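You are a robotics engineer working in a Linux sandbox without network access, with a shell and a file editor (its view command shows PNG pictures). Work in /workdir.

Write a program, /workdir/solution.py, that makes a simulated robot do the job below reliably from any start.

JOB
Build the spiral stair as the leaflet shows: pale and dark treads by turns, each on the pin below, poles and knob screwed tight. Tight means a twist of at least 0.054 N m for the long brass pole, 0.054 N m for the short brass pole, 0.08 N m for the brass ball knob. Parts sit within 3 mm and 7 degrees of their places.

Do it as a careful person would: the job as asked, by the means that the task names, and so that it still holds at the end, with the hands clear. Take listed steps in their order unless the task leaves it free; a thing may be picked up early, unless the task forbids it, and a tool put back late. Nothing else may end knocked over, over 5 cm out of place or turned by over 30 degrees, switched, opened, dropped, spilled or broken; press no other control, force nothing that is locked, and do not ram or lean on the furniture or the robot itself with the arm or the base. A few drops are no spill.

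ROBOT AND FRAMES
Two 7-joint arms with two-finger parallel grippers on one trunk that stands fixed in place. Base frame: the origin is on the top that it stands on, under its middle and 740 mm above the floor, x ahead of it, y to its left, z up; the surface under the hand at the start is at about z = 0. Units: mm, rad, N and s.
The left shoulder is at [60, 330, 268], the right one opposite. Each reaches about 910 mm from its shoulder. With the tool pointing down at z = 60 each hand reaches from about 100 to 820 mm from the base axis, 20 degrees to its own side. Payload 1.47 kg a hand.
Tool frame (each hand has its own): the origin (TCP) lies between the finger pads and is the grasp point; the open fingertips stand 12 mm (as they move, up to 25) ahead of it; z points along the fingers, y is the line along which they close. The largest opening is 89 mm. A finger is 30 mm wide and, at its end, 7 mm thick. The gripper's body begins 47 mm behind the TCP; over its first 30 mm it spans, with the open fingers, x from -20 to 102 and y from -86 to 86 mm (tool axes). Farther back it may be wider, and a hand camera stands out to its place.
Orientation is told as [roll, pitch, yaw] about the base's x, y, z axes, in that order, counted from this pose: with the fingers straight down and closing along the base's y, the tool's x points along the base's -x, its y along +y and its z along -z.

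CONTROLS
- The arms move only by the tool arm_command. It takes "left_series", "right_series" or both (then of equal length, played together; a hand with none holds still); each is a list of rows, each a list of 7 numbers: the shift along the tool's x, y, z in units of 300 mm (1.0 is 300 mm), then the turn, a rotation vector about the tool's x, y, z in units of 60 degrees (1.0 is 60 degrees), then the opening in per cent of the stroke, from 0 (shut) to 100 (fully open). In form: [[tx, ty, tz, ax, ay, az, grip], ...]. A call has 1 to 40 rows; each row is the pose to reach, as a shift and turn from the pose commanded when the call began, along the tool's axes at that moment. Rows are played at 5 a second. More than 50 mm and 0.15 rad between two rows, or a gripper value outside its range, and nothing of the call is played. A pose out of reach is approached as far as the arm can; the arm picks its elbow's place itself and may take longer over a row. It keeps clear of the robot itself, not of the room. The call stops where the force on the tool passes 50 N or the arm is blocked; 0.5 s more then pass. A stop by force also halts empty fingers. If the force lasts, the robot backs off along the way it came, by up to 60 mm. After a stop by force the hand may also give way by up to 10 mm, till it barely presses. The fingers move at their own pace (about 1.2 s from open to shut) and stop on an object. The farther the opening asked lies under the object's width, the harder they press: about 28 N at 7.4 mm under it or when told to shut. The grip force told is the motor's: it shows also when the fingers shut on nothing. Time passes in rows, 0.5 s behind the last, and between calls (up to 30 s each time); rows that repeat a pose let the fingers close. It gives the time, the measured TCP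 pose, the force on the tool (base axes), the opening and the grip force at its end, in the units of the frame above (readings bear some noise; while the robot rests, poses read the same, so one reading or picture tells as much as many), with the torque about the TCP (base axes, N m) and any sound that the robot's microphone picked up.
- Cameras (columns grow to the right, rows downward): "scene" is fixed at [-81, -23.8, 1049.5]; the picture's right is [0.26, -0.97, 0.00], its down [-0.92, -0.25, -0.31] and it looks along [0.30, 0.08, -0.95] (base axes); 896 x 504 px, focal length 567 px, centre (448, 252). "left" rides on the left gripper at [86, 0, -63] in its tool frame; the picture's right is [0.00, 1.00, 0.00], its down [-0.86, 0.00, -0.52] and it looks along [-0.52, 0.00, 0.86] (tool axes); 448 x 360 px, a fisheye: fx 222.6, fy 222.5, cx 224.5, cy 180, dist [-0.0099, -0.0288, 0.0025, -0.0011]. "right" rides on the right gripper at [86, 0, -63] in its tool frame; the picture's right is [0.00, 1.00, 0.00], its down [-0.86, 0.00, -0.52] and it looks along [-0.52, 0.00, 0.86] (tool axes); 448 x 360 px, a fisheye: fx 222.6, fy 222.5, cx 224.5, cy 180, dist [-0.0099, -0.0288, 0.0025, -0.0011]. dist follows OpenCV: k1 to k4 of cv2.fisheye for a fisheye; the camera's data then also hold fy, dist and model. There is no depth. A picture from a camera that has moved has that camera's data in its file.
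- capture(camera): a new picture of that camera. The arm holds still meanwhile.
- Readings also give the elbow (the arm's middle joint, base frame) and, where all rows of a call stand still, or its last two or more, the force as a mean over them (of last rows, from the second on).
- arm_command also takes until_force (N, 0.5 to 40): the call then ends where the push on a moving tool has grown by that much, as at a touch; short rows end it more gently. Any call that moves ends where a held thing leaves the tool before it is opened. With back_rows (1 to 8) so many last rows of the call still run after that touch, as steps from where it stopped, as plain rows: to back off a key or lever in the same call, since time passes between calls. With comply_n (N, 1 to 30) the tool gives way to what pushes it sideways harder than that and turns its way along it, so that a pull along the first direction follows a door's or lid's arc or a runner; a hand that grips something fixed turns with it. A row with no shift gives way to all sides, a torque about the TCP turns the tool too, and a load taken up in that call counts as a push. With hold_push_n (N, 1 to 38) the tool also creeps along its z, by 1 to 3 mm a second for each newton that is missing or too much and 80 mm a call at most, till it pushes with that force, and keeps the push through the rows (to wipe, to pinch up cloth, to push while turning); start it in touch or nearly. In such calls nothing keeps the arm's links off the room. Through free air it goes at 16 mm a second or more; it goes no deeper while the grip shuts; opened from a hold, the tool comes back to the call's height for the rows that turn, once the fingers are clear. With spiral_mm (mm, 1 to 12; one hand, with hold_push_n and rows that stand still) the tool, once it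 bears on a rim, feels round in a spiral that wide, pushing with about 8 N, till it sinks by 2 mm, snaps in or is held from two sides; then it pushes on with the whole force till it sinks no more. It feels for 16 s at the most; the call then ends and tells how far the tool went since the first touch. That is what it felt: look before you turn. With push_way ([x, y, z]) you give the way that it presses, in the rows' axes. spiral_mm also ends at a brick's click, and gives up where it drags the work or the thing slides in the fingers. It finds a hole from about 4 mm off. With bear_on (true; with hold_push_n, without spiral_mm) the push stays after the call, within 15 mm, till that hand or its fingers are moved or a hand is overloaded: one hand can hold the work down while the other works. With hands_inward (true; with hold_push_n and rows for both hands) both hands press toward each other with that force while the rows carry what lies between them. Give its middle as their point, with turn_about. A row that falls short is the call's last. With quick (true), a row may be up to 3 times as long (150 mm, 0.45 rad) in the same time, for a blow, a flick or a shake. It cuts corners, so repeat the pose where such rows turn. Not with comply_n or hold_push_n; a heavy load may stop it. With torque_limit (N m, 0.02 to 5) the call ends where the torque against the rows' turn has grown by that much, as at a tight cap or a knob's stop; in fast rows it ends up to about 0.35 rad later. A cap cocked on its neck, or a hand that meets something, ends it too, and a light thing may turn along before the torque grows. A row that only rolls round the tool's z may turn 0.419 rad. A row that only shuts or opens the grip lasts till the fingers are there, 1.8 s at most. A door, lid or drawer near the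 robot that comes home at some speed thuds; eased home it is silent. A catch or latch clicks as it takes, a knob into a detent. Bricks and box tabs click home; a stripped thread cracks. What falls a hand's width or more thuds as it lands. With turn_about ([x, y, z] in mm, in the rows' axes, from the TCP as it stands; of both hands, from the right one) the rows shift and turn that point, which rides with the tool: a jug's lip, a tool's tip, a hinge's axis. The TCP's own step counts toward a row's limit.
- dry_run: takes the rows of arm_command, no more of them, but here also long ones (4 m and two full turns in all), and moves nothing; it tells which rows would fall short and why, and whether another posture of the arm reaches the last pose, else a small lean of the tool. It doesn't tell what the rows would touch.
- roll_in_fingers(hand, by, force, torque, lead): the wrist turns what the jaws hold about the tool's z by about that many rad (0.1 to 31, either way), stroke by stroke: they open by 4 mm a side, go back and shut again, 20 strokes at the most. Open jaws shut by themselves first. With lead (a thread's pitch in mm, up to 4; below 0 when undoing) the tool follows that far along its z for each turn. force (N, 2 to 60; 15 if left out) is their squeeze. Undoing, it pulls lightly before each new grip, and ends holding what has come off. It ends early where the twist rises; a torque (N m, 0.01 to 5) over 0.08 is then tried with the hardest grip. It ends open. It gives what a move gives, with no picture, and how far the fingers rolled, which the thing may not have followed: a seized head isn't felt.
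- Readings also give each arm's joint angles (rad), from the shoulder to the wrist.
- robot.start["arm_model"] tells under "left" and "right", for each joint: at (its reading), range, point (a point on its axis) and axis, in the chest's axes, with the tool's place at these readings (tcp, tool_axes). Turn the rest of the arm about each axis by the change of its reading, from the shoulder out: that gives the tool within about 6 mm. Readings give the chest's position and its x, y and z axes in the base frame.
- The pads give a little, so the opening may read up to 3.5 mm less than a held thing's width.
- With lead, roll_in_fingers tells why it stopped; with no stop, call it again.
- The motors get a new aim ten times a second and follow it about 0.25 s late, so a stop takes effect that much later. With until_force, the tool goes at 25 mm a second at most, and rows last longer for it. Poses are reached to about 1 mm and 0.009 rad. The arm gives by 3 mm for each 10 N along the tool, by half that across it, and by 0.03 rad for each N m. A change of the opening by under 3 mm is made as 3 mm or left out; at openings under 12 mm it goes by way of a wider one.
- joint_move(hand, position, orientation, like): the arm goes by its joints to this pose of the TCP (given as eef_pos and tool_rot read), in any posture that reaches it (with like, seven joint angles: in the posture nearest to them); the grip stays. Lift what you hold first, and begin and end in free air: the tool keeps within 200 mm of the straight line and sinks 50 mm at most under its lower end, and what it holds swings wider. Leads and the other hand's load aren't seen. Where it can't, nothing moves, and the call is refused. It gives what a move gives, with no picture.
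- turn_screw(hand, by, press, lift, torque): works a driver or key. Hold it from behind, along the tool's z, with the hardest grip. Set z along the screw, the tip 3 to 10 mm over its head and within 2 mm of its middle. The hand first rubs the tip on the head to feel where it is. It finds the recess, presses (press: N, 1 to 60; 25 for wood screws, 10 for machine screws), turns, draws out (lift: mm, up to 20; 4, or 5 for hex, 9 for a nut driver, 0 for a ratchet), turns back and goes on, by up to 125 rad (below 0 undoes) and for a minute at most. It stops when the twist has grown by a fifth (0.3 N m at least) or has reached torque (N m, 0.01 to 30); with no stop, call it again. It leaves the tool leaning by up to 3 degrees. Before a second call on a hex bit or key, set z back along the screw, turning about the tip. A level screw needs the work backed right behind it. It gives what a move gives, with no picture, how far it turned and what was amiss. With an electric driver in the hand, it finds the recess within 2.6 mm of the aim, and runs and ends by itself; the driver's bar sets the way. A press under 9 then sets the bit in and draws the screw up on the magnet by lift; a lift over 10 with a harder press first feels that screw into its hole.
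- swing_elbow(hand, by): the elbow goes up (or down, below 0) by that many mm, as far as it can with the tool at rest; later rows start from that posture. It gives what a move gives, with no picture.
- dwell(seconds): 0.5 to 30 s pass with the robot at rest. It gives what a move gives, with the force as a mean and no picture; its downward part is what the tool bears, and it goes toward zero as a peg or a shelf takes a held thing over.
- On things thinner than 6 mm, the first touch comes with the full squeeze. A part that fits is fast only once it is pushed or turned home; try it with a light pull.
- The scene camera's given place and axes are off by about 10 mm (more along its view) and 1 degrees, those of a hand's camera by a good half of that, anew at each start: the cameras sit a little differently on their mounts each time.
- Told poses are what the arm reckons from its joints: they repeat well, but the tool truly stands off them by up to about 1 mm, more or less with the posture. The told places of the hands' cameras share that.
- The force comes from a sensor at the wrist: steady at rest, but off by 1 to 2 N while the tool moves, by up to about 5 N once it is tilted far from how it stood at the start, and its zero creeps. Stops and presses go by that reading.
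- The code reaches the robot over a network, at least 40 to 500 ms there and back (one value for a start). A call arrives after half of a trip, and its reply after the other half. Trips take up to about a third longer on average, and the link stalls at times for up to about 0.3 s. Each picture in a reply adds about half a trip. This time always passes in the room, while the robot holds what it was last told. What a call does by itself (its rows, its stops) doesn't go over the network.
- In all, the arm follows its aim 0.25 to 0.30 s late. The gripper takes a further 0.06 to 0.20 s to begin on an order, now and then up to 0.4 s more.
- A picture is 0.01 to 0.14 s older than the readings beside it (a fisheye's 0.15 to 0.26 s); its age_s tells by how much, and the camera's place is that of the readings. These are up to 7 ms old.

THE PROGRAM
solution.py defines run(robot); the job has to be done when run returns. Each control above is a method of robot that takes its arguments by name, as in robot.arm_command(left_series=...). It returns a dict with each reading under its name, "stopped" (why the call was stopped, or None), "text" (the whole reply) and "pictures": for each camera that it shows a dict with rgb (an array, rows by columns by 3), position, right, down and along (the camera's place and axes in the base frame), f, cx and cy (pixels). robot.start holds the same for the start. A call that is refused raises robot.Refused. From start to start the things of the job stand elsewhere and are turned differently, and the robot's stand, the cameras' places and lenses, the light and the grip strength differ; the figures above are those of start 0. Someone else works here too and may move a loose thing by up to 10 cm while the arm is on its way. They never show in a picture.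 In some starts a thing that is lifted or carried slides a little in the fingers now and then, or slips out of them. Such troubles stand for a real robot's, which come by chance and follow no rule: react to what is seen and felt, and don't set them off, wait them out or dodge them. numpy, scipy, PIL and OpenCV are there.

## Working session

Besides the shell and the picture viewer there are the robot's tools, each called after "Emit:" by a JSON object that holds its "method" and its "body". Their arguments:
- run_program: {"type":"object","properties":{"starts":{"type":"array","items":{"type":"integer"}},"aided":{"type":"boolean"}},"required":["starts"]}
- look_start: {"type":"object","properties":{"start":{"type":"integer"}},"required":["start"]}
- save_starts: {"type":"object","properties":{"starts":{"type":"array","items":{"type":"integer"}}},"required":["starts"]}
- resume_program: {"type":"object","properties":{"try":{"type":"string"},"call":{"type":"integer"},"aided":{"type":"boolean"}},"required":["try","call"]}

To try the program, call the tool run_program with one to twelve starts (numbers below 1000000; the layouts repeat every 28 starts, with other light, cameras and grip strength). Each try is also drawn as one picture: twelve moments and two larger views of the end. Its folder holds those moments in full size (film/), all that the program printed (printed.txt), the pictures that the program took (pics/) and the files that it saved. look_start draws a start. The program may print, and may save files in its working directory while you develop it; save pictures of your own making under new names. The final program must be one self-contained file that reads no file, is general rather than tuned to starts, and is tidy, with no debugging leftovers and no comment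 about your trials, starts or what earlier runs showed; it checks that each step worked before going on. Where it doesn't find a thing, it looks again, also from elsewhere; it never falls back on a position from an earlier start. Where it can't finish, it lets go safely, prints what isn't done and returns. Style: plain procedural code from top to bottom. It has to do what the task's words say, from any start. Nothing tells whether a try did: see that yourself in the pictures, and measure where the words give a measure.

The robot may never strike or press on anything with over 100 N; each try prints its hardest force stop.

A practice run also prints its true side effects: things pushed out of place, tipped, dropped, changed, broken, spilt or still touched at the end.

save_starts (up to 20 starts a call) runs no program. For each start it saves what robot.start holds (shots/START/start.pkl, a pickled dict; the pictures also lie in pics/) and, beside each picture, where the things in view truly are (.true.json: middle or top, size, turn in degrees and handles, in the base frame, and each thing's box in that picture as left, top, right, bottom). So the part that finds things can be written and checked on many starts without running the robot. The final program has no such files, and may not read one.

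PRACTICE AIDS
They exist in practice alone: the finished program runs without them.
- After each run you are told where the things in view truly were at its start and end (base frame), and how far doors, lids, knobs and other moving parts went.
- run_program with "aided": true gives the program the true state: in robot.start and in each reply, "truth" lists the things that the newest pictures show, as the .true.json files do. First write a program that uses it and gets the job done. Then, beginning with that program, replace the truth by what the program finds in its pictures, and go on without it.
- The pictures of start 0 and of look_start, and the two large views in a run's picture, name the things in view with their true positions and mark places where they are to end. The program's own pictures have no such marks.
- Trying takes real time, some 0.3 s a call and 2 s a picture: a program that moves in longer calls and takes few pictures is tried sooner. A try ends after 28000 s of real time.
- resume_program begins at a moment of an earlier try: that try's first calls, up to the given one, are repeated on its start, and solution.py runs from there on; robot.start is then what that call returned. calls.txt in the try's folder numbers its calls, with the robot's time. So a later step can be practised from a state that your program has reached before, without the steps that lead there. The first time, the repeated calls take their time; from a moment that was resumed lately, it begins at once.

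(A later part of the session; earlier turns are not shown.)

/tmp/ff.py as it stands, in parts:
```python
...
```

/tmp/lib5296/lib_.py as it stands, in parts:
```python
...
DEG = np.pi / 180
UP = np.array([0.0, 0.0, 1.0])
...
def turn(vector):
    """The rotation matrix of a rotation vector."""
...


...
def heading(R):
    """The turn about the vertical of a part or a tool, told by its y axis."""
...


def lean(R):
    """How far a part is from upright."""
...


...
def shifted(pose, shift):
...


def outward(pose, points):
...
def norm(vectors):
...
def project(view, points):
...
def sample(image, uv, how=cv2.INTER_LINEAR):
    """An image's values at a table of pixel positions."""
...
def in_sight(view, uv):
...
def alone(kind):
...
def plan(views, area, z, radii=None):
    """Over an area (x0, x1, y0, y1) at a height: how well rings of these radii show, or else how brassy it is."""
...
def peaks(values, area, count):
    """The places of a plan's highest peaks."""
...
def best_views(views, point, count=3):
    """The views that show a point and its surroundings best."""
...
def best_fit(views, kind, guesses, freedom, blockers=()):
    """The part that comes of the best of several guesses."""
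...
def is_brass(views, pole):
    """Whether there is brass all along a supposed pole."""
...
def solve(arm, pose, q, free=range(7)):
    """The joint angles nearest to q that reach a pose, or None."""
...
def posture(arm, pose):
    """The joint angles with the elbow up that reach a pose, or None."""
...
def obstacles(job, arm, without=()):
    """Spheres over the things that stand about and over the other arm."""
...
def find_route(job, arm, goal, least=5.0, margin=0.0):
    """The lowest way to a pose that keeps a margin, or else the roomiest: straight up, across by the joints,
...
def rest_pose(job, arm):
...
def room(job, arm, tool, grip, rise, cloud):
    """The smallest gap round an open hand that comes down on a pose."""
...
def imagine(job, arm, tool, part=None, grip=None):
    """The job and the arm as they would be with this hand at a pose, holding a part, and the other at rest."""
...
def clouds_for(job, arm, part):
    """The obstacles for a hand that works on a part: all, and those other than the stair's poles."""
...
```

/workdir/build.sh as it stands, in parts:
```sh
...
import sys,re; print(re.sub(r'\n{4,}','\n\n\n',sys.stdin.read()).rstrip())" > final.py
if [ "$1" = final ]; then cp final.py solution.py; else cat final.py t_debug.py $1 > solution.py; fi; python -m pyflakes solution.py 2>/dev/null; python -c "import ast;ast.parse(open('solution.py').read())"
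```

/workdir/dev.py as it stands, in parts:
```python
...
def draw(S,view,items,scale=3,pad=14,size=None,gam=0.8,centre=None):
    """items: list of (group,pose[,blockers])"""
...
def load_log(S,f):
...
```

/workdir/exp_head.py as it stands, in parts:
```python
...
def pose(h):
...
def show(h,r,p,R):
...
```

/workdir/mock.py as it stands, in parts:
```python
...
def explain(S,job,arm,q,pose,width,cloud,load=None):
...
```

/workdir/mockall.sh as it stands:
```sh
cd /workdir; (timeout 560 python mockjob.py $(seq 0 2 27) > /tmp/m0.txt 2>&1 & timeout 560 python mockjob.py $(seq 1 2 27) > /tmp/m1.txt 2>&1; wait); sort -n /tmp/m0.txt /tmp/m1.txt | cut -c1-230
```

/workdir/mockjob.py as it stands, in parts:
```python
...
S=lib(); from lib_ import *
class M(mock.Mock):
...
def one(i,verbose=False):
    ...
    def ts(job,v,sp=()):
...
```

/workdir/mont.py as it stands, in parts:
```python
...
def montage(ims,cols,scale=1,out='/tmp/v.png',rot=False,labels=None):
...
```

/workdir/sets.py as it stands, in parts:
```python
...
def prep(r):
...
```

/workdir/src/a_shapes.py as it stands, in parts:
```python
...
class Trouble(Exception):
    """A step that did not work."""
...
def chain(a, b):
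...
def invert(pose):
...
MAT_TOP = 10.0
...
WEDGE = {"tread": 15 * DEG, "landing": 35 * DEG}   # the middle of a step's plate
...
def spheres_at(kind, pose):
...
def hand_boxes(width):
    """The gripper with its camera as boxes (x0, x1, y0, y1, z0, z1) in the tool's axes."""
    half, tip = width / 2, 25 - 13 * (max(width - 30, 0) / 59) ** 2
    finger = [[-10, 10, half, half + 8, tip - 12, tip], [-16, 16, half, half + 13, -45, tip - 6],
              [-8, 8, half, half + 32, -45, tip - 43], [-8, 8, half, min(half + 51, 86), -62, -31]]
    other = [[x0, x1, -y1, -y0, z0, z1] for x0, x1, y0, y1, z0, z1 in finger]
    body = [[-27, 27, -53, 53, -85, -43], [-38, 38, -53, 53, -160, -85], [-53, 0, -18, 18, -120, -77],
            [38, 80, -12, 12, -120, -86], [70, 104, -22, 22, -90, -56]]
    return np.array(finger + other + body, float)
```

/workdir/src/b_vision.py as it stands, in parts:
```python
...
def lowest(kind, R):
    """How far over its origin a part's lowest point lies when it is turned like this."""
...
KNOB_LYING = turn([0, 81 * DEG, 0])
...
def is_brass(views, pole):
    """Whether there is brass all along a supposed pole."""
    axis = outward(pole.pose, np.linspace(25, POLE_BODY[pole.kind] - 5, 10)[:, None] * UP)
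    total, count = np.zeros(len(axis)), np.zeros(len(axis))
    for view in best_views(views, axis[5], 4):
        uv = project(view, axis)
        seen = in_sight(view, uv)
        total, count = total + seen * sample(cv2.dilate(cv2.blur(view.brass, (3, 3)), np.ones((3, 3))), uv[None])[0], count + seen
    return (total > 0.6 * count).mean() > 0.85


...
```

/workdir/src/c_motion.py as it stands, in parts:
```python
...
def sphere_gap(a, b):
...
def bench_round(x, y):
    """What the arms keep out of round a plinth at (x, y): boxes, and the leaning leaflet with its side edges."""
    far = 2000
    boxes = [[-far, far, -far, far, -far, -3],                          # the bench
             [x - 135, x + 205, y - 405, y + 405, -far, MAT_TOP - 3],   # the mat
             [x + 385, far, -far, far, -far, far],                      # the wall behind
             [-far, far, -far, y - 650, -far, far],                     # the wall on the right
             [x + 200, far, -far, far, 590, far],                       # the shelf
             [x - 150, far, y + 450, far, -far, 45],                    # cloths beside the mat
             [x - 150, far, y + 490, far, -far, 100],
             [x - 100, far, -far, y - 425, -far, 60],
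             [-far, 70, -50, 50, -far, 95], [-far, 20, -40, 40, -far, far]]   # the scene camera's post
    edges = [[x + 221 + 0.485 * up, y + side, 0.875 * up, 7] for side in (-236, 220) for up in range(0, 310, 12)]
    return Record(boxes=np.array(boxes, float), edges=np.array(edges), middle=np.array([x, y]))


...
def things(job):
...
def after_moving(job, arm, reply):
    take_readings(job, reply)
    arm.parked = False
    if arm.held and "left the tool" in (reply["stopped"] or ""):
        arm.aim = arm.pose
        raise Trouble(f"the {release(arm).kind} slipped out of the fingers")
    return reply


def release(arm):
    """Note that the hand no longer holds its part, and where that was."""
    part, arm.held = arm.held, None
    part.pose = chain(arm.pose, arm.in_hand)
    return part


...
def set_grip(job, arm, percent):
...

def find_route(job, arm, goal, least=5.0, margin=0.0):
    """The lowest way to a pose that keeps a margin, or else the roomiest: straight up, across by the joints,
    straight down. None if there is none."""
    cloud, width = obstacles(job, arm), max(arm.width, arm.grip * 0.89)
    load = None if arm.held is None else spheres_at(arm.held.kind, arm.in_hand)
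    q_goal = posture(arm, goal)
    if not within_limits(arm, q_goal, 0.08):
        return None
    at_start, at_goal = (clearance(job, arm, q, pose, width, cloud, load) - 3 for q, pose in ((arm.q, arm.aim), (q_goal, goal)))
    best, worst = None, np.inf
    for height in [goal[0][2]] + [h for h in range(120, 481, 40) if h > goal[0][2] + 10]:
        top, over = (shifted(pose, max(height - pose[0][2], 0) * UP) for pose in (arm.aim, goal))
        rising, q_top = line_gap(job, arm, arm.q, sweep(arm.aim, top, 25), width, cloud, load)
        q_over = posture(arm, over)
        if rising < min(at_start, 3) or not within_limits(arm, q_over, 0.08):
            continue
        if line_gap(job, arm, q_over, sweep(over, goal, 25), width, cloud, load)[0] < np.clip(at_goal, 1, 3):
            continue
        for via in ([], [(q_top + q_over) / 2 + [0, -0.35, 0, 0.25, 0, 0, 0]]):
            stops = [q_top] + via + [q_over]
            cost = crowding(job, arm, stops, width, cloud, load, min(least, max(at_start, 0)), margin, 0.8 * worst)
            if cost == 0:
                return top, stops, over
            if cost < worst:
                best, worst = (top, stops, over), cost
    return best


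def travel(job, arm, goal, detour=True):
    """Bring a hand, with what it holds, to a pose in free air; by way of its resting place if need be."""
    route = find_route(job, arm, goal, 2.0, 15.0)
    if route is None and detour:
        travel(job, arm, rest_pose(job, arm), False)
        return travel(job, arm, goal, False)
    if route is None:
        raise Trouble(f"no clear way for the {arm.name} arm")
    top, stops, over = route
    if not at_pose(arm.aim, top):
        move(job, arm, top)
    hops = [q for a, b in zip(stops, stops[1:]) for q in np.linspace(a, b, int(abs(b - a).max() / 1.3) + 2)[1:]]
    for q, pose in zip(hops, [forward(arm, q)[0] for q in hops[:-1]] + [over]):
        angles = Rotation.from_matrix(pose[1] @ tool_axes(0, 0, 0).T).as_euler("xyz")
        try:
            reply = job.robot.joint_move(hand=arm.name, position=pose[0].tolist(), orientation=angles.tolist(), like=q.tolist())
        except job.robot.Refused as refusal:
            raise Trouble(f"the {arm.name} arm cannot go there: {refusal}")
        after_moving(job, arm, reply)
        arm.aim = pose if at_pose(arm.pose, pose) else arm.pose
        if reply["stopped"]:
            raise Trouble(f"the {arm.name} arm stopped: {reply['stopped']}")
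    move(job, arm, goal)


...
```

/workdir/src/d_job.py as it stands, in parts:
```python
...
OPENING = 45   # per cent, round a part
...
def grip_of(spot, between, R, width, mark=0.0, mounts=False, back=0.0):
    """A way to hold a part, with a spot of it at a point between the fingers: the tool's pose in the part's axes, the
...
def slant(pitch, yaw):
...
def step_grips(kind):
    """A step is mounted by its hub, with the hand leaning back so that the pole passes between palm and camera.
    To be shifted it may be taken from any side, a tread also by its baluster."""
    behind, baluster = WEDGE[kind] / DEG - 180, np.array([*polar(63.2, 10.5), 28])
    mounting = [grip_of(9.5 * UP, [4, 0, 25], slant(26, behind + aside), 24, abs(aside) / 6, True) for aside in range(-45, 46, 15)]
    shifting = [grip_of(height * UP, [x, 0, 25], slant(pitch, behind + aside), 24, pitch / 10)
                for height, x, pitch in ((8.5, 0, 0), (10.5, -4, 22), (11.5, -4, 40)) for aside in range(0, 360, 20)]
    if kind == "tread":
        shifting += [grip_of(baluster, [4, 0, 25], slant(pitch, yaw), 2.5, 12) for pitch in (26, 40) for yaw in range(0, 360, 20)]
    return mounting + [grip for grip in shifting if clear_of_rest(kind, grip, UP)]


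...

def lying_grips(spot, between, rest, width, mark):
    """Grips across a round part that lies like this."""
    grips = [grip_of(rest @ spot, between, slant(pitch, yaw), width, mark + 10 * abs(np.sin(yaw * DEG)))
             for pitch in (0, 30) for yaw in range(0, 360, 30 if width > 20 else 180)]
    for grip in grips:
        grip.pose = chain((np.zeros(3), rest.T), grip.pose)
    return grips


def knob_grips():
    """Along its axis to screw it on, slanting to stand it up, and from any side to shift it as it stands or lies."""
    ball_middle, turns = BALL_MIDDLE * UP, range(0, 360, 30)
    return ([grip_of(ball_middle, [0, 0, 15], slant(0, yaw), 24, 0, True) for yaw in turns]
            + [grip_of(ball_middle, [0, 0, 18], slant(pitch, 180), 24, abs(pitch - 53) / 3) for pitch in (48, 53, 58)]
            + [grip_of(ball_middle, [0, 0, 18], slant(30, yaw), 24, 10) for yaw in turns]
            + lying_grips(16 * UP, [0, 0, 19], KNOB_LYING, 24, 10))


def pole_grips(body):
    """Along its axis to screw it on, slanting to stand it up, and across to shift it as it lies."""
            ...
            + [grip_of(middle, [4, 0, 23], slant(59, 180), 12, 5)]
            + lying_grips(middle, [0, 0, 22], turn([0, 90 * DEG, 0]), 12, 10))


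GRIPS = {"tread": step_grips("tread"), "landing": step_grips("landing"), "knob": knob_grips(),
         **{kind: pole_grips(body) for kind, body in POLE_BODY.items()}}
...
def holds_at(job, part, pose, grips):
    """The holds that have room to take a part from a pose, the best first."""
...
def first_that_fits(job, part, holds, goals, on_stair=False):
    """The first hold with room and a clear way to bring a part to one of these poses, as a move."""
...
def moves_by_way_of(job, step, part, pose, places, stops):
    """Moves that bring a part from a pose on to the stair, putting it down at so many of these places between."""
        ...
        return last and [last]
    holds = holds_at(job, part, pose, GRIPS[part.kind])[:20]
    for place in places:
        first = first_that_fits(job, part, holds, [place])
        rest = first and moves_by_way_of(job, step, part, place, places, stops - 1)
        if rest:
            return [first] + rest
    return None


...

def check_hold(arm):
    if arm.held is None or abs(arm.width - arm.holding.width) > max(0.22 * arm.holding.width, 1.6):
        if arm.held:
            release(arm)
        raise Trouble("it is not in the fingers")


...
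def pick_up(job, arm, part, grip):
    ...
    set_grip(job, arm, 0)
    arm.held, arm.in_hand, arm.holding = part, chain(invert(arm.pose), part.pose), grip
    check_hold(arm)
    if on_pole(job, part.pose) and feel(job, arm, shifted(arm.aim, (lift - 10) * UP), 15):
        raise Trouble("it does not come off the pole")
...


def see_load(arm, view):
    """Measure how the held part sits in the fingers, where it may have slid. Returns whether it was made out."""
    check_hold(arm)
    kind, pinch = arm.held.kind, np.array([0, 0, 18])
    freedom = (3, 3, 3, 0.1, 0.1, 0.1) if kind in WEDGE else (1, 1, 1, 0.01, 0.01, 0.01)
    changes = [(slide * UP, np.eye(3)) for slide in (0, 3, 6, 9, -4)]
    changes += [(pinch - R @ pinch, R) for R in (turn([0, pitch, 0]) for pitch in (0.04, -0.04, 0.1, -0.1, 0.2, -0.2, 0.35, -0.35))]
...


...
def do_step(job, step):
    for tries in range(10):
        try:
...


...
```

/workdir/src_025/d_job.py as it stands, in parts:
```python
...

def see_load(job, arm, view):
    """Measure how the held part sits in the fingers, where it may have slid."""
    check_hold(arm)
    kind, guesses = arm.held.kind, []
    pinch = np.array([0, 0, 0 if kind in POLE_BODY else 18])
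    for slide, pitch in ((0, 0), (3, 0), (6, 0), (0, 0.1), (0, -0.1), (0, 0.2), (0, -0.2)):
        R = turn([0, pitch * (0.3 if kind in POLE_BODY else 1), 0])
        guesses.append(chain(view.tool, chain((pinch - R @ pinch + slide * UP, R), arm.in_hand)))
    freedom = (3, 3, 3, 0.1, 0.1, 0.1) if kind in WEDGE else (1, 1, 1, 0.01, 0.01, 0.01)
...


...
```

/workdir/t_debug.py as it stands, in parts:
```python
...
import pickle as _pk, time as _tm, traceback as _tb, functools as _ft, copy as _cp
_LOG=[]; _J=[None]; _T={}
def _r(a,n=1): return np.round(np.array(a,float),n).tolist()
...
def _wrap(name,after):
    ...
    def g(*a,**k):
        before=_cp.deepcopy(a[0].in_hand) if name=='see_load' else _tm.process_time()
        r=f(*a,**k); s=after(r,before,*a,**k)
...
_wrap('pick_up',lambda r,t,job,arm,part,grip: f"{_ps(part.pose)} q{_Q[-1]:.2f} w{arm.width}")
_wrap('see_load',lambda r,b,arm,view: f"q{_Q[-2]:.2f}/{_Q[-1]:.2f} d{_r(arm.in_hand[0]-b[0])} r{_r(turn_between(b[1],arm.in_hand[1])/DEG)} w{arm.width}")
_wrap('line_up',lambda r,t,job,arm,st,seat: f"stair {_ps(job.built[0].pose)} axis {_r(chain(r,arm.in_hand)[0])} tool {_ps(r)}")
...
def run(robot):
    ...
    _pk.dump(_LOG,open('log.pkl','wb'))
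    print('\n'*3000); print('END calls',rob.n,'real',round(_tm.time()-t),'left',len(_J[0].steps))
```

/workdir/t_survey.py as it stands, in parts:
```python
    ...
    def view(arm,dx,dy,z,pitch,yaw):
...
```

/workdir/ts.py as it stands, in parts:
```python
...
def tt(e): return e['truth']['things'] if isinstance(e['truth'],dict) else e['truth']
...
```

View /tmp/v.png

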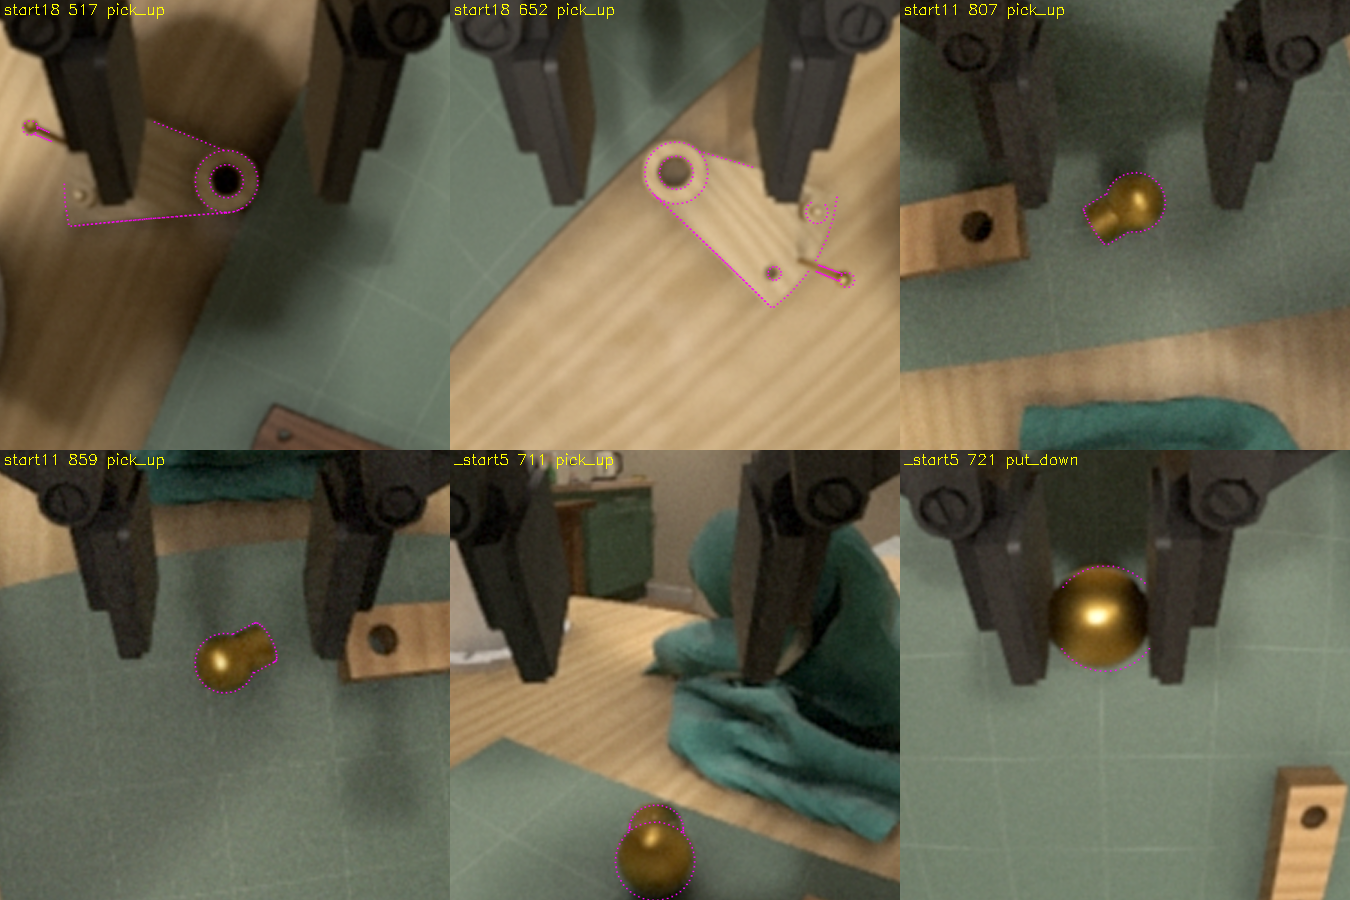

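```bash
cd /workdir; for s in 0 15 27; do grep . runs/027_start$s/printed.txt | sed -n '/landing is on/,$p' | grep -v take_stock | cut -c1-150; done; echo; cat runs/027_*/printed.txt | grep check_seated | python -c "
import sys,re,numpy as np
A=np.array([[float(x) for x in re.findall(r'-?\d+\.\d+',l)] for l in sys.stdin]); print(len(A),A.min(0),A.max(0),A.std(0).round(2))"; cat runs/027_*/printed.txt | grep see_load | python -c "
import sys,re,numpy as np
L=list(sys.stdin); A=np.array([[float(x) for x in re.findall(r'-?\d+\.\d+',l)] for l in L]); print(len(A),A.min(0),A.max(0),A.std(0).round(2)); print(''.join(l for l,a in zip(L,A) if abs(a[2:5]).max()>3 or abs(a[5:8]).max()>4 or a[0]<.5))"
```

```text
landing is on
  [622] choose knob: [307.6, 370.1, 19.0] y102.2 l81.0 27.9s left y180 l81 w24 to [268.8, 282.9, 19.0] y-0.0 l81.0 > left y180 l53 w24 to [338.6, 237.
  [634] pick_up [308.0, 371.0, 19.0] y102.7 l81.0 q0.71 w23.1
  [638] see_load q0.57/0.60 d[-2.6, -0.6, 0.9] r[-0.0, 0.4, -0.2] w23.1
  [641] feel True off [-0.1, -0.1, 5.3] F[0.0, 0.1, 0.9] w23.1
  [651] pick_up [269.1, 282.2, 18.2] y0.5 l80.9 q0.58 w23.1
  [656] see_load q0.63/0.67 d[-3.0, -1.4, -2.4] r[-0.1, -11.4, -0.2] w23.1
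  [659] feel True off [0.2, 0.2, 5.0] F[-0.1, -0.6, 1.0] w23.1
  [673] pick_up [341.8, 239.9, 9.0] y45.0 l0.1 q0.64 w23.1
  [677] see_load q0.64/0.66 d[-0.8, -0.3, 0.8] r[-0.2, -0.0, -0.0] w23.1
  [677] line_up stair [323.5, 21.5, 10.0] y0.7 l0.0 axis [323.5, 21.6, 244.0] tool [322.9, 21.8, 279.4] y0.1 l179.8
  [681] feel True off [-0.1, -0.4, 5.5] F[-0.3, 0.2, 0.8] w23.1
  [684] feel False off [0.8, -0.8, 2.7] F[0.9, -2.9, 3.3] w23.1
    687 roll_in_fingers ['time: 1548.3', 'fingers rolled: 5.603', 'strokes: 4', 'stopped: the twist at the wrist rose to the torque asked for'] [324.6
knob is on
calls 691 real 1387 robot 1555.0
END calls 691 real 1387 left 0
landing is on
  [745] choose knob: [291.2, 364.4, 10.0] y-0.0 l0.0 0.3s left y30 l0 w24
  [756] pick_up [290.5, 365.3, 10.0] y-0.0 l0.0 q0.68 w23.2
  [760] see_load q0.68/0.68 d[-0.9, 0.6, 0.8] r[0.0, -0.0, -0.0] w23.2
  [760] line_up stair [326.7, 20.0, 10.0] y1.3 l0.0 axis [327.1, 20.9, 244.0] tool [326.7, 20.1, 278.6] y30.1 l179.9
  [764] feel True off [-0.9, 0.1, 3.6] F[-0.4, 0.2, 0.2] w23.2
    767 roll_in_fingers ['time: 1760.2', 'fingers rolled: 5.166', 'strokes: 4', 'stopped: the twist at the wrist rose to the torque asked for'] [324.7
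knob is on
calls 771 real 1545 robot 1766.8
END calls 771 real 1545 left 0
landing is on
  [617] choose knob: [259.3, 341.9, 19.0] y78.0 l81.0 0.6s left y180 l58 w24 to [291.6, 267.6, 10.0] y45.0 l0.0 > left y-0 l0 w24
  [628] pick_up [259.7, 343.4, 19.0] y78.2 l81.0 q0.67 w23.2
  [632] see_load q0.70/0.74 d[-1.4, -1.9, 0.7] r[-0.1, 0.0, -0.2] w23.2
  [635] feel True off [0.4, 0.1, 5.4] F[0.2, 0.9, 1.0] w23.2
  [649] pick_up [293.5, 266.1, 9.4] y45.4 l0.2 q0.69 w23.2
  [653] see_load q0.65/0.67 d[0.1, -0.8, -0.0] r[-0.2, 0.1, -0.0] w23.2
  [653] line_up stair [324.4, 21.3, 10.0] y0.7 l0.0 axis [324.2, 20.2, 244.0] tool [324.2, 21.0, 277.5] y-0.1 l179.8
  [657] feel True off [0.7, -0.6, 4.2] F[0.5, 1.8, 1.1] w23.2
    660 roll_in_fingers ['time: 1754.3', 'fingers rolled: 5.585', 'strokes: 4', 'stopped: the twist at the wrist rose to the torque asked for'] [324.5
knob is on
calls 664 real 1376 robot 1762.5
END calls 664 real 1376 left 0

91 [ 0.52 -1.5  -1.   -2.6  -1.6  -2.3  -0.9 ] [0.88 1.   1.2  2.1  2.5  1.4  1.7 ] [0.08 0.51 0.46 0.84 1.05 0.88 0.56]
147 [  0.53   0.55  -3.5   -1.9   -2.4   -2.6  -11.4   -2.7    2.8 ] [ 0.95  0.95  2.4   1.8   3.8   1.5   4.    3.2  24.1 ] [0.1  0.08 0.95 0.78 0.78 0.48 1.82 0.68 4.62]
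  [656] see_load q0.63/0.67 d[-3.0, -1.4, -2.4] r[-0.1, -11.4, -0.2] w23.1
  [382] see_load q0.56/0.74 d[-0.7, -0.3, -1.3] r[-0.8, -8.2, -0.5] w24.0
  [480] see_load q0.67/0.72 d[-2.4, 0.4, -1.0] r[0.0, -5.4, 0.0] w23.2
  [236] see_load q0.85/0.85 d[-3.1, -1.0, 3.8] r[0.9, 4.0, -0.4] w24.0
  [721] see_load q0.63/0.68 d[-3.5, 1.8, -2.1] r[0.1, -11.3, 0.2] w23.2
  [165] see_load q0.63/0.87 d[-0.5, 0.7, -1.2] r[-0.5, -4.6, 0.6] w24.0
```

```bash
cd /workdir; cat > /tmp/p.py <<'E'
import sys; sys.path.insert(0,'/workdir')
from ts import *
ims=[];lab=[]
for r,lo,hi in (('027_start15',70,108),('027_start11',66,104)):
    L=[e for e in load_log(S,f'/workdir/runs/{r}/log.pkl') if lo<e['n']<hi]; V=[e['view'] for e in L]; job=L[0]['job']
    t=[t for e in L for t in tt(e) if 'long' in t['name']][-1]; print(t); c=np.array(t['centre'],float); x,y=job.bench.middle;  area=(x - 230, x + 260, y - 470, y + 470)
    near=best_views(V,np.array([*c[:2],80]),4)
    f=best_fit(near,'long pole',[(np.array([*c[:2],10]),np.eye(3))],(8,8,.3,.005,.005,.001)); print(f.quality,is_brass(V,f),peaks(np.min([plan(V,area,z) for z in (45,65,85)],0),area,10).tolist())
    axis = outward(f.pose, np.linspace(25, 114, 10)[:, None] * UP)
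    for v in best_views(V,axis[5],4):
        ims.append(draw(S,v,[(alone('long pole'),f.pose)],size=300,pad=30)); lab.append(r[-7:]); uv=project(v,axis)
        print(np.round(v.eye),np.round(in_sight(v,uv)*sample(cv2.dilate(cv2.blur(v.brass,(3,3)),np.ones((3,3))),uv[None])[0],2))
montage(ims,4,1,labels=lab)
E
python /tmp/p.py
```

```text
{'name': 'long brass pole', 'centre': [438.0, 365.0, 74.0], 'size': [12.0, 12.0, 128.0], 'yaw': 87.0, 'tilt': 0, 'foot_top_z': [10.0, 138.0]}
0.6393982592738005 False [[383.00536478927097, 364.51023029021655], [354.50536478927097, -428.98976970978345], [327.50536478927097, -440.98976970978345], [438.50536478927097, 364.51023029021655], [407.00536478927097, -446.98976970978345], [326.00536478927097, 15.010230290216555], [384.50536478927097, -457.48976970978345], [303.50536478927097, 358.51023029021655], [495.50536478927097, -253.48976970978345], [137.00536478927097, -58.489769709783445]]
[469. 429. 296.] [0.45 0.43 0.41 0.4  0.42 0.43 0.45 0.6  0.9  1.42]
[363. 359. 294.] [0.65 0.67 0.67 0.64 0.61 0.61 0.61 0.69 0.79 0.95]
[469. 289. 295.] [0.65 0.62 0.57 0.55 0.53 0.55 0.57 0.63 0.98 1.39]
[384. 337. 315.] [0.42 0.45 0.46 0.48 0.49 0.49 0.48 0.62 0.69 0.99]
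{'name': 'long brass pole', 'centre': [388.0, 315.0, 74.0], 'size': [12.0, 12.0, 128.0], 'yaw': 86.0, 'tilt': 0, 'foot_top_z': [10.0, 138.0]}
0.6167821882493699 False [[330.89657996508805, 315.25337262534697], [311.39657996508805, -478.24662737465303], [278.39657996508805, -490.24662737465303], [387.89657996508805, 316.75337262534697], [363.89657996508805, -497.74662737465303], [278.39657996508805, -29.74662737465303], [315.89657996508805, -497.74662737465303], [282.89657996508805, 315.25337262534697], [131.39657996508805, -382.24662737465303], [147.89657996508805, -433.24662737465303]]
[417. 380. 298.] [0.53 0.49 0.48 0.48 0.52 0.51 0.47 0.51 0.88 1.35]
[311. 310. 297.] [0.69 0.7  0.7  0.68 0.66 0.67 0.73 0.71 0.89 0.91]
[417. 239. 298.] [0.64 0.61 0.61 0.55 0.55 0.59 0.59 0.78 0.96 1.42]
[342. 297. 319.] [0.43 0.44 0.44 0.42 0.43 0.47 0.55 0.7  0.78 1.16]
```

View /tmp/v.png

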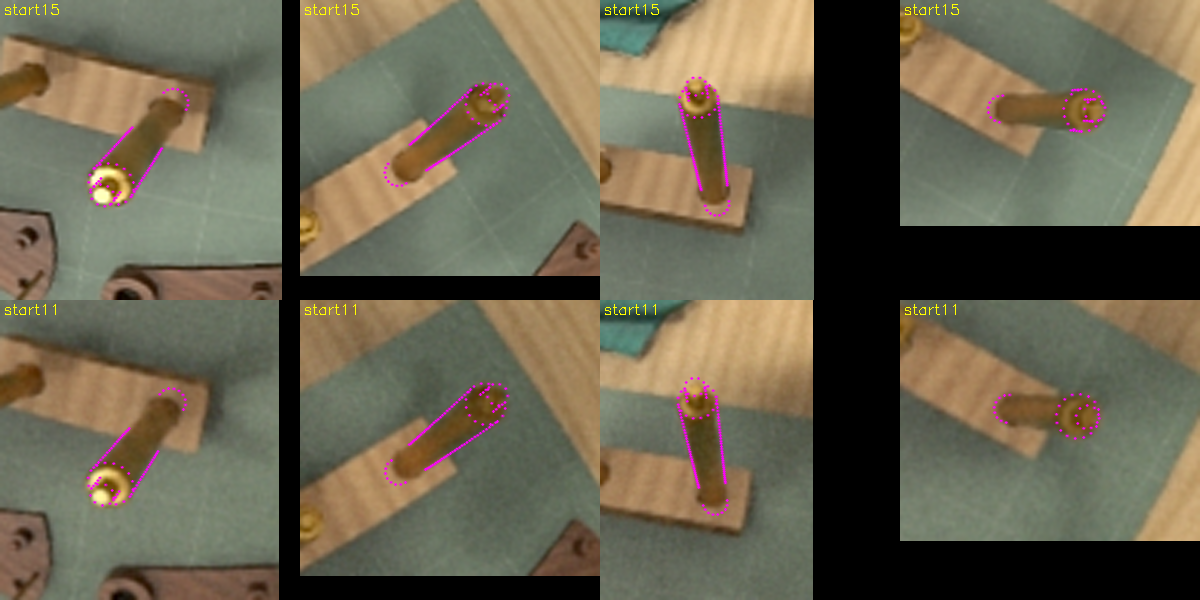

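```bash
cd /workdir; cat > /tmp/p.py <<'E'
import sys; sys.path.insert(0,'/workdir')
from ts import *
import mock
e=load_log(S,'/workdir/runs/027_start5/log.pkl')[-1]; job=e['job']; arm=job.arms['left']; arm.held=None; arm.grip=45; arm.width=40
knob=job.loose[0]; knob.pose=(np.array([285.2,75.9,10]),np.eye(3))
R=turn(arm.aim[1]@np.array([0,11.3*DEG,0]))@arm.aim[1]; arm.aim=(np.array([268,76,115.]),R); arm.q=solve(arm,arm.aim,arm.q); print(np.round(arm.q,2),arm.limits.T,lean(R)/DEG,posture(arm,arm.aim))
cloud=obstacles(job,arm)
q=arm.q
for dz in range(0,260,25):
    p=shifted(arm.aim,dz*UP); q=solve(arm,p,q); print(dz,np.round(q,2),mock.explain(S,job,arm,q,p,40,cloud))
print(find_route(job,arm,rest_pose(job,arm),2,15))
E
python /tmp/p.py
```

```text
[ 1.29 -0.14  0.21  2.87 -1.43  1.1   2.67] [[-3.05433 -2.02458 -3.05433 -0.05236 -3.05433 -1.65806 -3.05433]
 [ 3.05433  2.05949  3.05433  3.15905  3.05433  3.10669  3.05433]] 115.83112752524588 [ 1.50065455 -0.14031326  0.          2.8655667  -1.43937448  1.13297714
  2.67967914]
0 [ 1.29 -0.14  0.21  2.87 -1.43  1.1   2.67] {'box9': -10}
25 [ 1.29 -0.26  0.21  2.88 -1.37  1.1   2.56] {'box9': -10}
50 [ 1.31 -0.37  0.2   2.89 -1.31  1.11  2.45] {'box9': -10}
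75 [ 1.32 -0.47  0.2   2.89 -1.25  1.12  2.34] {'box9': -10}
100 [ 1.33 -0.55  0.19  2.88 -1.2   1.15  2.24] {'box9': -10}
125 [ 1.34 -0.63  0.18  2.86 -1.16  1.18  2.14] {'box9': -10}
150 [ 1.35 -0.68  0.17  2.83 -1.13  1.21  2.06] {'box9': -10}
175 [ 1.36 -0.73  0.16  2.8  -1.1   1.24  1.98] {'box9': -10}
200 [ 1.37 -0.76  0.16  2.75 -1.08  1.27  1.91] {'box9': -10}
225 [ 1.37 -0.79  0.15  2.71 -1.06  1.31  1.84] {'box9': -10}
250 [ 1.37 -0.8   0.15  2.65 -1.05  1.34  1.78] {'box9': -10}
None
```

```bash
cd /workdir; cat > /tmp/p.py <<'E'
import sys; sys.path.insert(0,'/workdir')
from sets import *
for r in ('027_start18','027_start11','027_start5'):
    job,V,T=prep(r); px,py=job.built[0].pose[0][:2]
    def prof(pts):
        tot=0;cnt=1e-6
        for v in V:
            uv=project(v,pts); w=in_sight(v,uv)*(norm(pts-v.eye)<420); tot=tot+w*sample(v.brass,uv); cnt=cnt+w
        return np.median(tot/cnt,0)
    out=[]
    for name,rng_,other,ax in (('x-',np.arange(-150,-100,.5),np.arange(-300,300,5),0),('x+',np.arange(180,225,.5),np.arange(-300,300,5),0),('y-',np.arange(-430,-380,.5),np.arange(-80,100,3),1),('y+',np.arange(380,430,.5),np.arange(-80,100,3),1)):
        a,b=np.meshgrid(rng_,other); pts=np.dstack([(a if ax==0 else b)+px,(b if ax==0 else a)+py,a*0+10]); p=prof(pts); out.append((name,rng_[abs(np.diff(cv2.blur(p[None],(3,1))[0])).argmax()]))
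    print(r,out)
E
python /tmp/p.py | sed 's/np.float64//g'
```

```text
027_start18 [('x-', (-123.5)), ('x+', (213.0)), ('y-', (-401.0)), ('y+', (426.5))]
027_start11 [('x-', (-123.5)), ('x+', (220.0)), ('y-', (-398.5)), ('y+', (400.0))]
027_start5 [('x-', (-124.5)), ('x+', (216.0)), ('y-', (-399.5)), ('y+', (425.0))]
```

```bash
cd /workdir; python - <<'E'
def sub(p,*pairs):
    s=open(p).read()
    for a,b in zip(pairs[::2],pairs[1::2]):
        assert s.count(a)==1,(p,a,s.count(a)); s=s.replace(a,b)
    open(p,'w').write(s)
sub('src/a_shapes.py',"finger = [[-10, 10, half,","finger = [[-12.5, 12.5, half,")
sub('src/c_motion.py',
"[[-far, far, -far, far, -far, -3],  ","[[-far, far, -far, far, -far, -1],  ",
"[x - 135, x + 205, y - 405, y + 405, -far, MAT_TOP - 3]","[x - 125, x + 220, y - 400, y + 400, -far, MAT_TOP - 1]",
"min(least, max(at_start, 0)), margin","min(least, at_start), margin",
"def find_route(job, arm, goal, least=5.0, margin=0.0):","def find_route(job, arm, goal, least=5.0, margin=0.0, swerves=([0, -0.35, 0, 0.25, 0, 0, 0],)):",
"""straight up, across by the joints,
    straight down. None if there is none.""","""straight up, across by the joints
    (directly or with a swerve), straight down. None if there is none.""",
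"for via in ([], [(q_top + q_over) / 2 + [0, -0.35, 0, 0.25, 0, 0, 0]]):","for via in [[]] + [[(q_top + q_over) / 2 + swerve] for swerve in swerves]:",
"""    route = find_route(job, arm, goal, 2.0, 15.0)
""","""    route = find_route(job, arm, goal, 2.0, 15.0) or find_route(job, arm, goal, 2.0, 15.0, SWERVES)
""",
"""def find_route(""","""SWERVES = np.random.default_rng(0).uniform(-1, 1, (40, 7)) * [0.9, 0.6, 0.5, 0.4, 0.5, 0.5, 0.5]


def find_route(""",
'''        raise Trouble(f"the {release(arm).kind} slipped out of the fingers")
''','''        raise Trouble(f"the {release(job, arm).kind} slipped out of the fingers")
''',
'''def release(arm):
    """Note that the hand no longer holds its part, and where that was."""
    part, arm.held = arm.held, None
    part.pose = chain(arm.pose, arm.in_hand)
    return part
''','''def release(job, arm):
    """Note that the hand no longer holds its part, which now rests on whatever was below it."""
    part, arm.held = arm.held, None
    part.pose = chain(arm.pose, arm.in_hand)
    others = np.vstack([spheres_at(other.kind, other.pose) for other in things(job) if other is not part])
    while part.pose[0][2] + lowest(part.kind, part.pose[1]) > MAT_TOP + 5 and sphere_gap(spheres_at(part.kind, part.pose), others) > 0:
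        part.pose = shifted(part.pose, -5 * UP)
    return part
''')
sub('src/b_vision.py',
'''    """Whether there is brass all along a supposed pole."""''','''    """Whether there is brass all along a supposed pole, which looks duller the more it is seen end on."""''',
'''    total, count = np.zeros(len(axis)), np.zeros(len(axis))
''','''    total = np.zeros(len(axis))
''',
'''        uv = project(view, axis)
        seen = in_sight(view, uv)
        total, count = total + seen * sample(cv2.dilate(cv2.blur(view.brass, (3, 3)), np.ones((3, 3))), uv[None])[0], count + seen
    return (total > 0.6 * count).mean() > 0.85
''','''        uv = project(view, axis)
        least = 0.25 + 0.4 * norm(np.cross(axis - view.eye, pole.pose[1][:, 2])) / norm(axis - view.eye)
        total += in_sight(view, uv) * (sample(cv2.dilate(cv2.blur(view.brass, (3, 3)), np.ones((3, 3))), uv[None])[0] - least)
    return (total > 0).mean() > 0.85
''')
sub('src/d_job.py',
"for height, x, pitch in ((8.5, 0, 0), (10.5, -4, 22), (11.5, -4, 40))","for height, x, pitch in ((8.5, 0, 0), (10.5, -4, 22), (11.5, 0, 0), (11.5, -4, 40))",
"slant(pitch, behind + aside), 24, pitch / 10)","slant(pitch, behind + aside), 24, pitch / 10 + height - 8.5)",
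'''def lying_grips(spot, between, rest, width, mark):
    """Grips across a round part that lies like this."""
    grips = [grip_of(rest @ spot, between, slant(pitch, yaw), width, mark + 10 * abs(np.sin(yaw * DEG)))
             for pitch in (0, 30) for yaw in range(0, 360, 30 if width > 20 else 180)]
''','''def lying_grips(spot, between, rest, widths):
    """Grips on a round part that lies like this; widths tells what it measures at each turn of the hand."""
    grips = [grip_of(rest @ spot, between, slant(pitch, yaw + back), width, width / 2 + pitch / 10)
             for pitch in (0, 30) for yaw, width in widths.items() for back in (0, 180)]
''',
"lying_grips(16 * UP, [0, 0, 19], KNOB_LYING, 24, 10))","lying_grips(16 * UP, [0, 0, 19], KNOB_LYING, {0: 24, 15: 24, -15: 24, 90: 31}))",
"turn([0, 90 * DEG, 0]), 12, 10))","turn([0, 90 * DEG, 0]), {0: 12}))",
'''    holds = holds_at(job, part, pose, GRIPS[part.kind])[:20]
    for place in places:
        first = first_that_fits(job, part, holds, [place])
        rest = first and moves_by_way_of(job, step, part, place, places, stops - 1)
        if rest:
            return [first] + rest
    return None
''','''    hopeful = list(places)
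    for hold in holds_at(job, part, pose, GRIPS[part.kind])[:20]:
        while first := first_that_fits(job, part, [hold], hopeful):
            rest = moves_by_way_of(job, step, part, first.goal, places, stops - 1)
            if rest:
                return [first] + rest
            hopeful = [place for place in hopeful if place is not first.goal]
    return None
''',
'''def check_hold(arm):''','''def check_hold(job, arm):''',
'''            release(arm)
        raise Trouble("it is not in the fingers")''','''            release(job, arm)
        raise Trouble("it is not in the fingers")''',
'''    release(arm)
    set_grip(job, arm, OPENING)''','''    release(job, arm)
    set_grip(job, arm, OPENING)''',
'''    arm.held, arm.in_hand, arm.holding = part, chain(invert(arm.pose), part.pose), grip
''','''    arm.held, arm.in_hand, arm.holding = part, chain(invert(arm.pose), part.pose), grip
    arm.in_hand[0][1] = invert(grip.pose)[0][1]   # the fingers have centred it
''',
'''def see_load(arm, view):
    """Measure how the held part sits in the fingers, where it may have slid. Returns whether it was made out."""
    check_hold(arm)
    kind, pinch = arm.held.kind, np.array([0, 0, 18])
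    freedom = (3, 3, 3, 0.1, 0.1, 0.1) if kind in WEDGE else (1, 1, 1, 0.01, 0.01, 0.01)
''','''def see_load(job, arm, view):
    """Measure how the held part sits in the fingers, where it may have slid. Returns whether it was made out."""
    check_hold(job, arm)
    kind, pinch = arm.held.kind, np.array([0, 0, 18])
    if kind == "knob":   # its ball hides the rest
        return True
    freedom = (3, 3, 3, 0.1, 0.1, 0.1) if kind in WEDGE else (1, 1, 1, 0.01, 0.01, 0.01)
''',
"for tries in range(10):","for tries in range(12):")
s=open('src/d_job.py').read().replace("check_hold(arm)","check_hold(job, arm)").replace("see_load(arm,","see_load(job, arm,"); open('src/d_job.py','w').write(s)
sub('t_debug.py',"before=_cp.deepcopy(a[0].in_hand)","before=_cp.deepcopy(a[1].in_hand)","lambda r,b,arm,view:","lambda r,b,job,arm,view:",
"    print('\\n'*3000); print('END calls',","    _OUT.close(); _print('END calls',",
"_LOG=[];","""_print=print; _OUT=open('debug.txt','w')
def print(*a): _print(*a,file=_OUT,flush=True)
_LOG=[];""")
E
grep -n "release(" src/*.py; python --version; ./mockall.sh
```

```text
src/c_motion.py:154:        raise Trouble(f"the {release(job, arm).kind} slipped out of the fingers")
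src/c_motion.py:158:def release(job, arm):
src/d_job.py:392:            release(job, arm)
src/d_job.py:463:    release(job, arm)
Python 3.13.15bash: ./mockall.sh: Permission denied
```

```bash
cd /workdir
bash mockall.sh
```

```text
                                              ~~~~~~~~~~~~~~~~~^^^^^^^^^^^^^^
                                    ~~~^^^
                                   ~~~~~~~~~~~~~~~~~~~~~^^^^^^^^^^^^^^^^^^^^^^^^^^^^^^^^^^^^^^^^^^^^^^^^^^^^^^^^^^^^^^
           ~~~~^^^^^^^^^^^^^^^^^^^^^^^^^^^^^^^^^^^^^^^^^^^^^^^^^^^^^^^^^
         ~~~~~^^^
    back_off(job)
    do_step(job, job.steps[0])
    feel(job, arm, shifted(arm.aim, max(tip_height(job) + 60 - arm.aim[0][2] if at_stair else 0, 25) * UP), 15, 5)
    for i in map(int,sys.argv[1:]): one(i)
    lift_clear(job, arm)
    q=s.S.solve(s.arm[h],pose,s.q[h]); assert s.S.within_limits(s.arm[h],q,0),(h,q)
    reply = after_moving(job, arm, job.robot.arm_command(**{arm.name + "_series": np.array(rows).tolist()}, **options))
    return play(job, arm, sweep(arm.aim, pose, step), until_force=force) is not None
    try: S.run(m)
    ~~~~^^^^^^^^^^^^^^^^^^^^^^^^^^^^^^^^^^^^^^^^^^^^^^^^^^^^^^^^^^^^^^^^^^^^^^^^^^^^^^^^^^^^^^^^^^^^^^^^^^^^^^^^^^
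    ~~~~~~~^^^^^^^^^^^^^^^^^^^
    ~~~~~~~~^^^^^
    ~~~~~~~~~~^^^^^^^^^^
  File "/tmp/lib5431/lib_.py", line 1591, in lift_clear
  File "/tmp/lib5431/lib_.py", line 1629, in back_off
  File "/tmp/lib5431/lib_.py", line 1656, in do_step
  File "/tmp/lib5431/lib_.py", line 1701, in run
  File "/tmp/lib5431/lib_.py", line 892, in play
  File "/tmp/lib5431/lib_.py", line 909, in feel
  File "/workdir/mock.py", line 27, in arm_command
  File "/workdir/mockjob.py", line 46, in one
  File "/workdir/mockjob.py", line 50, in <module>
0 13s 484 l0 r-15 l0 l-15 l0 l0 r-80>r45 l0 l0 l-60>l0 r0 r0>r30 l120>l0 r15 l53>l0
AssertionError: ('left', None)
Traceback (most recent call last):
1 11s 473 l0 r-30 l0 l-30 l30 l0 r80>r0 r0 l0 r0>r45 l15 l15 r120>r0 r-15 l58>l0
2 9s 411 l0 r-45 l0 l0 l0 l0 l0 l0 l0 r0>r30 r15 l15 r0 r45 l58>l0
3 27s 473 l0 r-45 r-15 r0 l0 l0 r0>r0 l0 l0 l0 r15 l0>l0 r120>r0 r15 l81>l53>l0(17s)
4 13s 449 l0 r0 l0 l0 l-45 r0 r-80>r-30 r15 l0 l15 r0 r20>r0 rB165>r15 r-30 l53>l0
5 20s 471 l0 r0 r0 l-45 l0 r0 r0>r0(9s) r45 l0 rB145>r0 r30 l20>l0 r80>r45 r45 l58>l0
6 13s 480 l0 r-15 r15 l0 r-15 l0 l30 l-45 l0 r0>r0 l120>r-15 l45 r60>r45 r45 l53>l0
7 16s 469 l0 l-30 l15 r-15 l15 l15 l60>l0 l0 l0 r0>l-45 l0 lB-155>l0 r0 r-45 l82>l53>l0(4s)
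8 18s 482 l0 r-45 l0 l0 l100>l0 r45 r-160>r15 l0 l0 l0 l30 r0>r0 r0>r15 r-45 l110>l53>l0(6s)
9 18s 509 l0 r-45 r160>r0 l0 r80>r-30 l-15 r0>r30 r0 l0 l0>l0 r15 l30 r15 r45 l110>l53>l0(5s)
10 22s 480 l0 r-15 r15 l15 l-45 r0 r0>r15 r0 l0 l0>l0 l0 l45 r140>r0 r0 l81>l53>l0(11s)
11 20s 537 l0 r-30 l15 r0 r-30 l40>l0 r0>l-45 r0>l-45 l0 l0>r0 r-60>r-45 l30 l-160>r15 r20>r15 l58>l0
12 19s 516 l0 r0 l0 l0 r60>r-30 l0 r0>r30 r15 l0 l15 r0>l0 l30 r80>r0 r0>r0 l81>l53>l0(7s)
13 16s 493 l0 r-30 l45 l0 l30 l0 l100>l-15 r15 l0 l-160>r0 l0>l0 r0>r0 l120>l0 r-45 !knob: no hand has room to take it !Stopping: too many tries at the knob went wrong. Not done: k
14 13s 484 l0 r0 l0 l0 r140>r30 l0 l0>l0 l15 l0 l15 r15 r0>l0 r120>r0 r15 l53>l0
15 13s 478 l0 r-15 r45 r0 r-15 l0 l0>r-15 l0 l0 l0>r-15 l120>l0 l45 rB-75>r-30 r0 l0
16 20s 501 l0 r-45 l0 l0 r-80>r-30 l0 r0>r0 l0 l0 l0>r30 l30 l30 r-20>r0 r15 l51>l53>l0(9s)
17 12s 476 l0 r-45 l0 l0 rB65>r30 l0 r0>r30 r30 l0 l0>r30 r15 l30 r40>r45 r0>r0 l0
19 14s 502 l0 r-15 r15 l15 r-45 r0 r40>l-30 r0 l0 l0>r-15 l120>l0 l45 rB-75>r-30 r-45 l53>l0
21 15s 464 l0 r-45 r15 l0 l0>l0 l0 r0>r45 r15 l0 l15 r0 l30 r100>r45 r15 l110>l53>l0(4s)
23 22s 478 l0 r30 l-15 l0 l30 l0 r100>r0 r-30 l0 r0>r0 r15 l15 r45 r0>r0 l81>l53>l0(12s)
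25 12s 450 l0 r-45 l30 l0 l-30 r15 r-60>r0 r0 l0 r0>r45 r15 l15 r120>r0 r15 l0
27 22s 563 l0 r-45 r15 r-15 l-100>r-30 r0 l0>r-30 l20>l15 l0 l0 l120>l0 r-100>r0 r0>r0 r20>r30 l110>l53>l0(8s)
```

```bash
cd /workdir; cat > why.py <<'E'
import sys; sys.path.insert(0,'/workdir')
from mockjob import *
import mockjob
keep={}
oc=S.choose
def ch(job,step):
    try: return oc(job,step)
    except Trouble:
        keep['job']=job; keep['step']=step; raise SystemExit
mockjob.choose=ch
try: one(int(sys.argv[1]))
except SystemExit: pass
job,step=keep['job'],keep['step']
print(step.name,job.bench.middle,[np.round(f.pose[0]) for f in job.fixtures])
part=[p for p in job.loose if p.kind==step.kind and (p.kind!='tread' or p.pale==step.pale)][0]
print(np.round(part.pose[0]),round(heading(part.pose[1])/DEG))
best=[]
for arm in job.arms.values():
    cl=clouds_for(job,arm,part)
    for g in GRIPS[part.kind]:
        tool=chain(part.pose,g.pose); gap=room(job,arm,tool,g,75,cl[0])
        if gap>-50: best.append((round(float(gap),1),arm.name,g.width,round(heading(tool[1])/DEG),round(180-lean(tool[1])/DEG),mock.explain(S,job,arm,posture(arm,tool),tool,40,cl[0]),bool(find_route(*imagine(job,arm,rest_pose(job,arm)),shifted(tool,75*UP)))))
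for b in sorted(best,key=lambda b:-b[0])[:12]: print(b)
E
python why.py 13 & python why.py 18 > /tmp/b.txt; wait; cat /tmp/b.txt
```

```text
knob [275. -30.] [array([360., 315.,  10.])]
[226. 346.  19.] 179
(-26.9, 'right', 31, -91, 30, {'hand_cloud': -26, 'arm_cloud': 13, 'box0': 11, 'box1': 1}, False)
tread 11 [325.  20.] [array([410., 365.,  10.])]
[ 187. -216.    0.] 179
(3.4, 'right', 24, -6, 40, {'hand_cloud': 17, 'box0': 7, 'box1': 0}, True)
(3.2, 'right', 24, -6, 22, {'box0': 9, 'box1': 2}, True)
(3.2, 'left', 24, -6, 22, {'hand_cloud': 8, 'arm_cloud': 15, 'box0': 9, 'box1': 2}, False)
(3.0, 'left', 24, -146, 0, {'hand_cloud': 10, 'arm_cloud': 4, 'box0': 13, 'box1': 3}, False)
(3.0, 'left', 24, -126, 0, {'hand_cloud': 9, 'arm_cloud': 4, 'box0': 13, 'box1': 3}, False)
(2.9, 'left', 24, -146, 0, {'hand_cloud': 10, 'arm_cloud': 4, 'box0': 10, 'box1': 0}, False)
(2.9, 'left', 24, -126, 0, {'hand_cloud': 9, 'arm_cloud': 4, 'box0': 10, 'box1': 0}, False)
(2.7, 'right', 24, 14, 22, {'hand_self': 24, 'box0': 9, 'box1': -1}, True)
(2.7, 'right', 24, 74, 22, {'box0': 9, 'box1': -1}, True)
(2.7, 'right', 24, 94, 22, {'box0': 9, 'box1': -1}, True)
(2.7, 'right', 24, -26, 22, {'wrist_self': 15, 'box0': 9, 'box1': -1}, True)
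(2.7, 'left', 24, 94, 22, {'hand_cloud': 13, 'box0': 9, 'box1': -1}, False)
```

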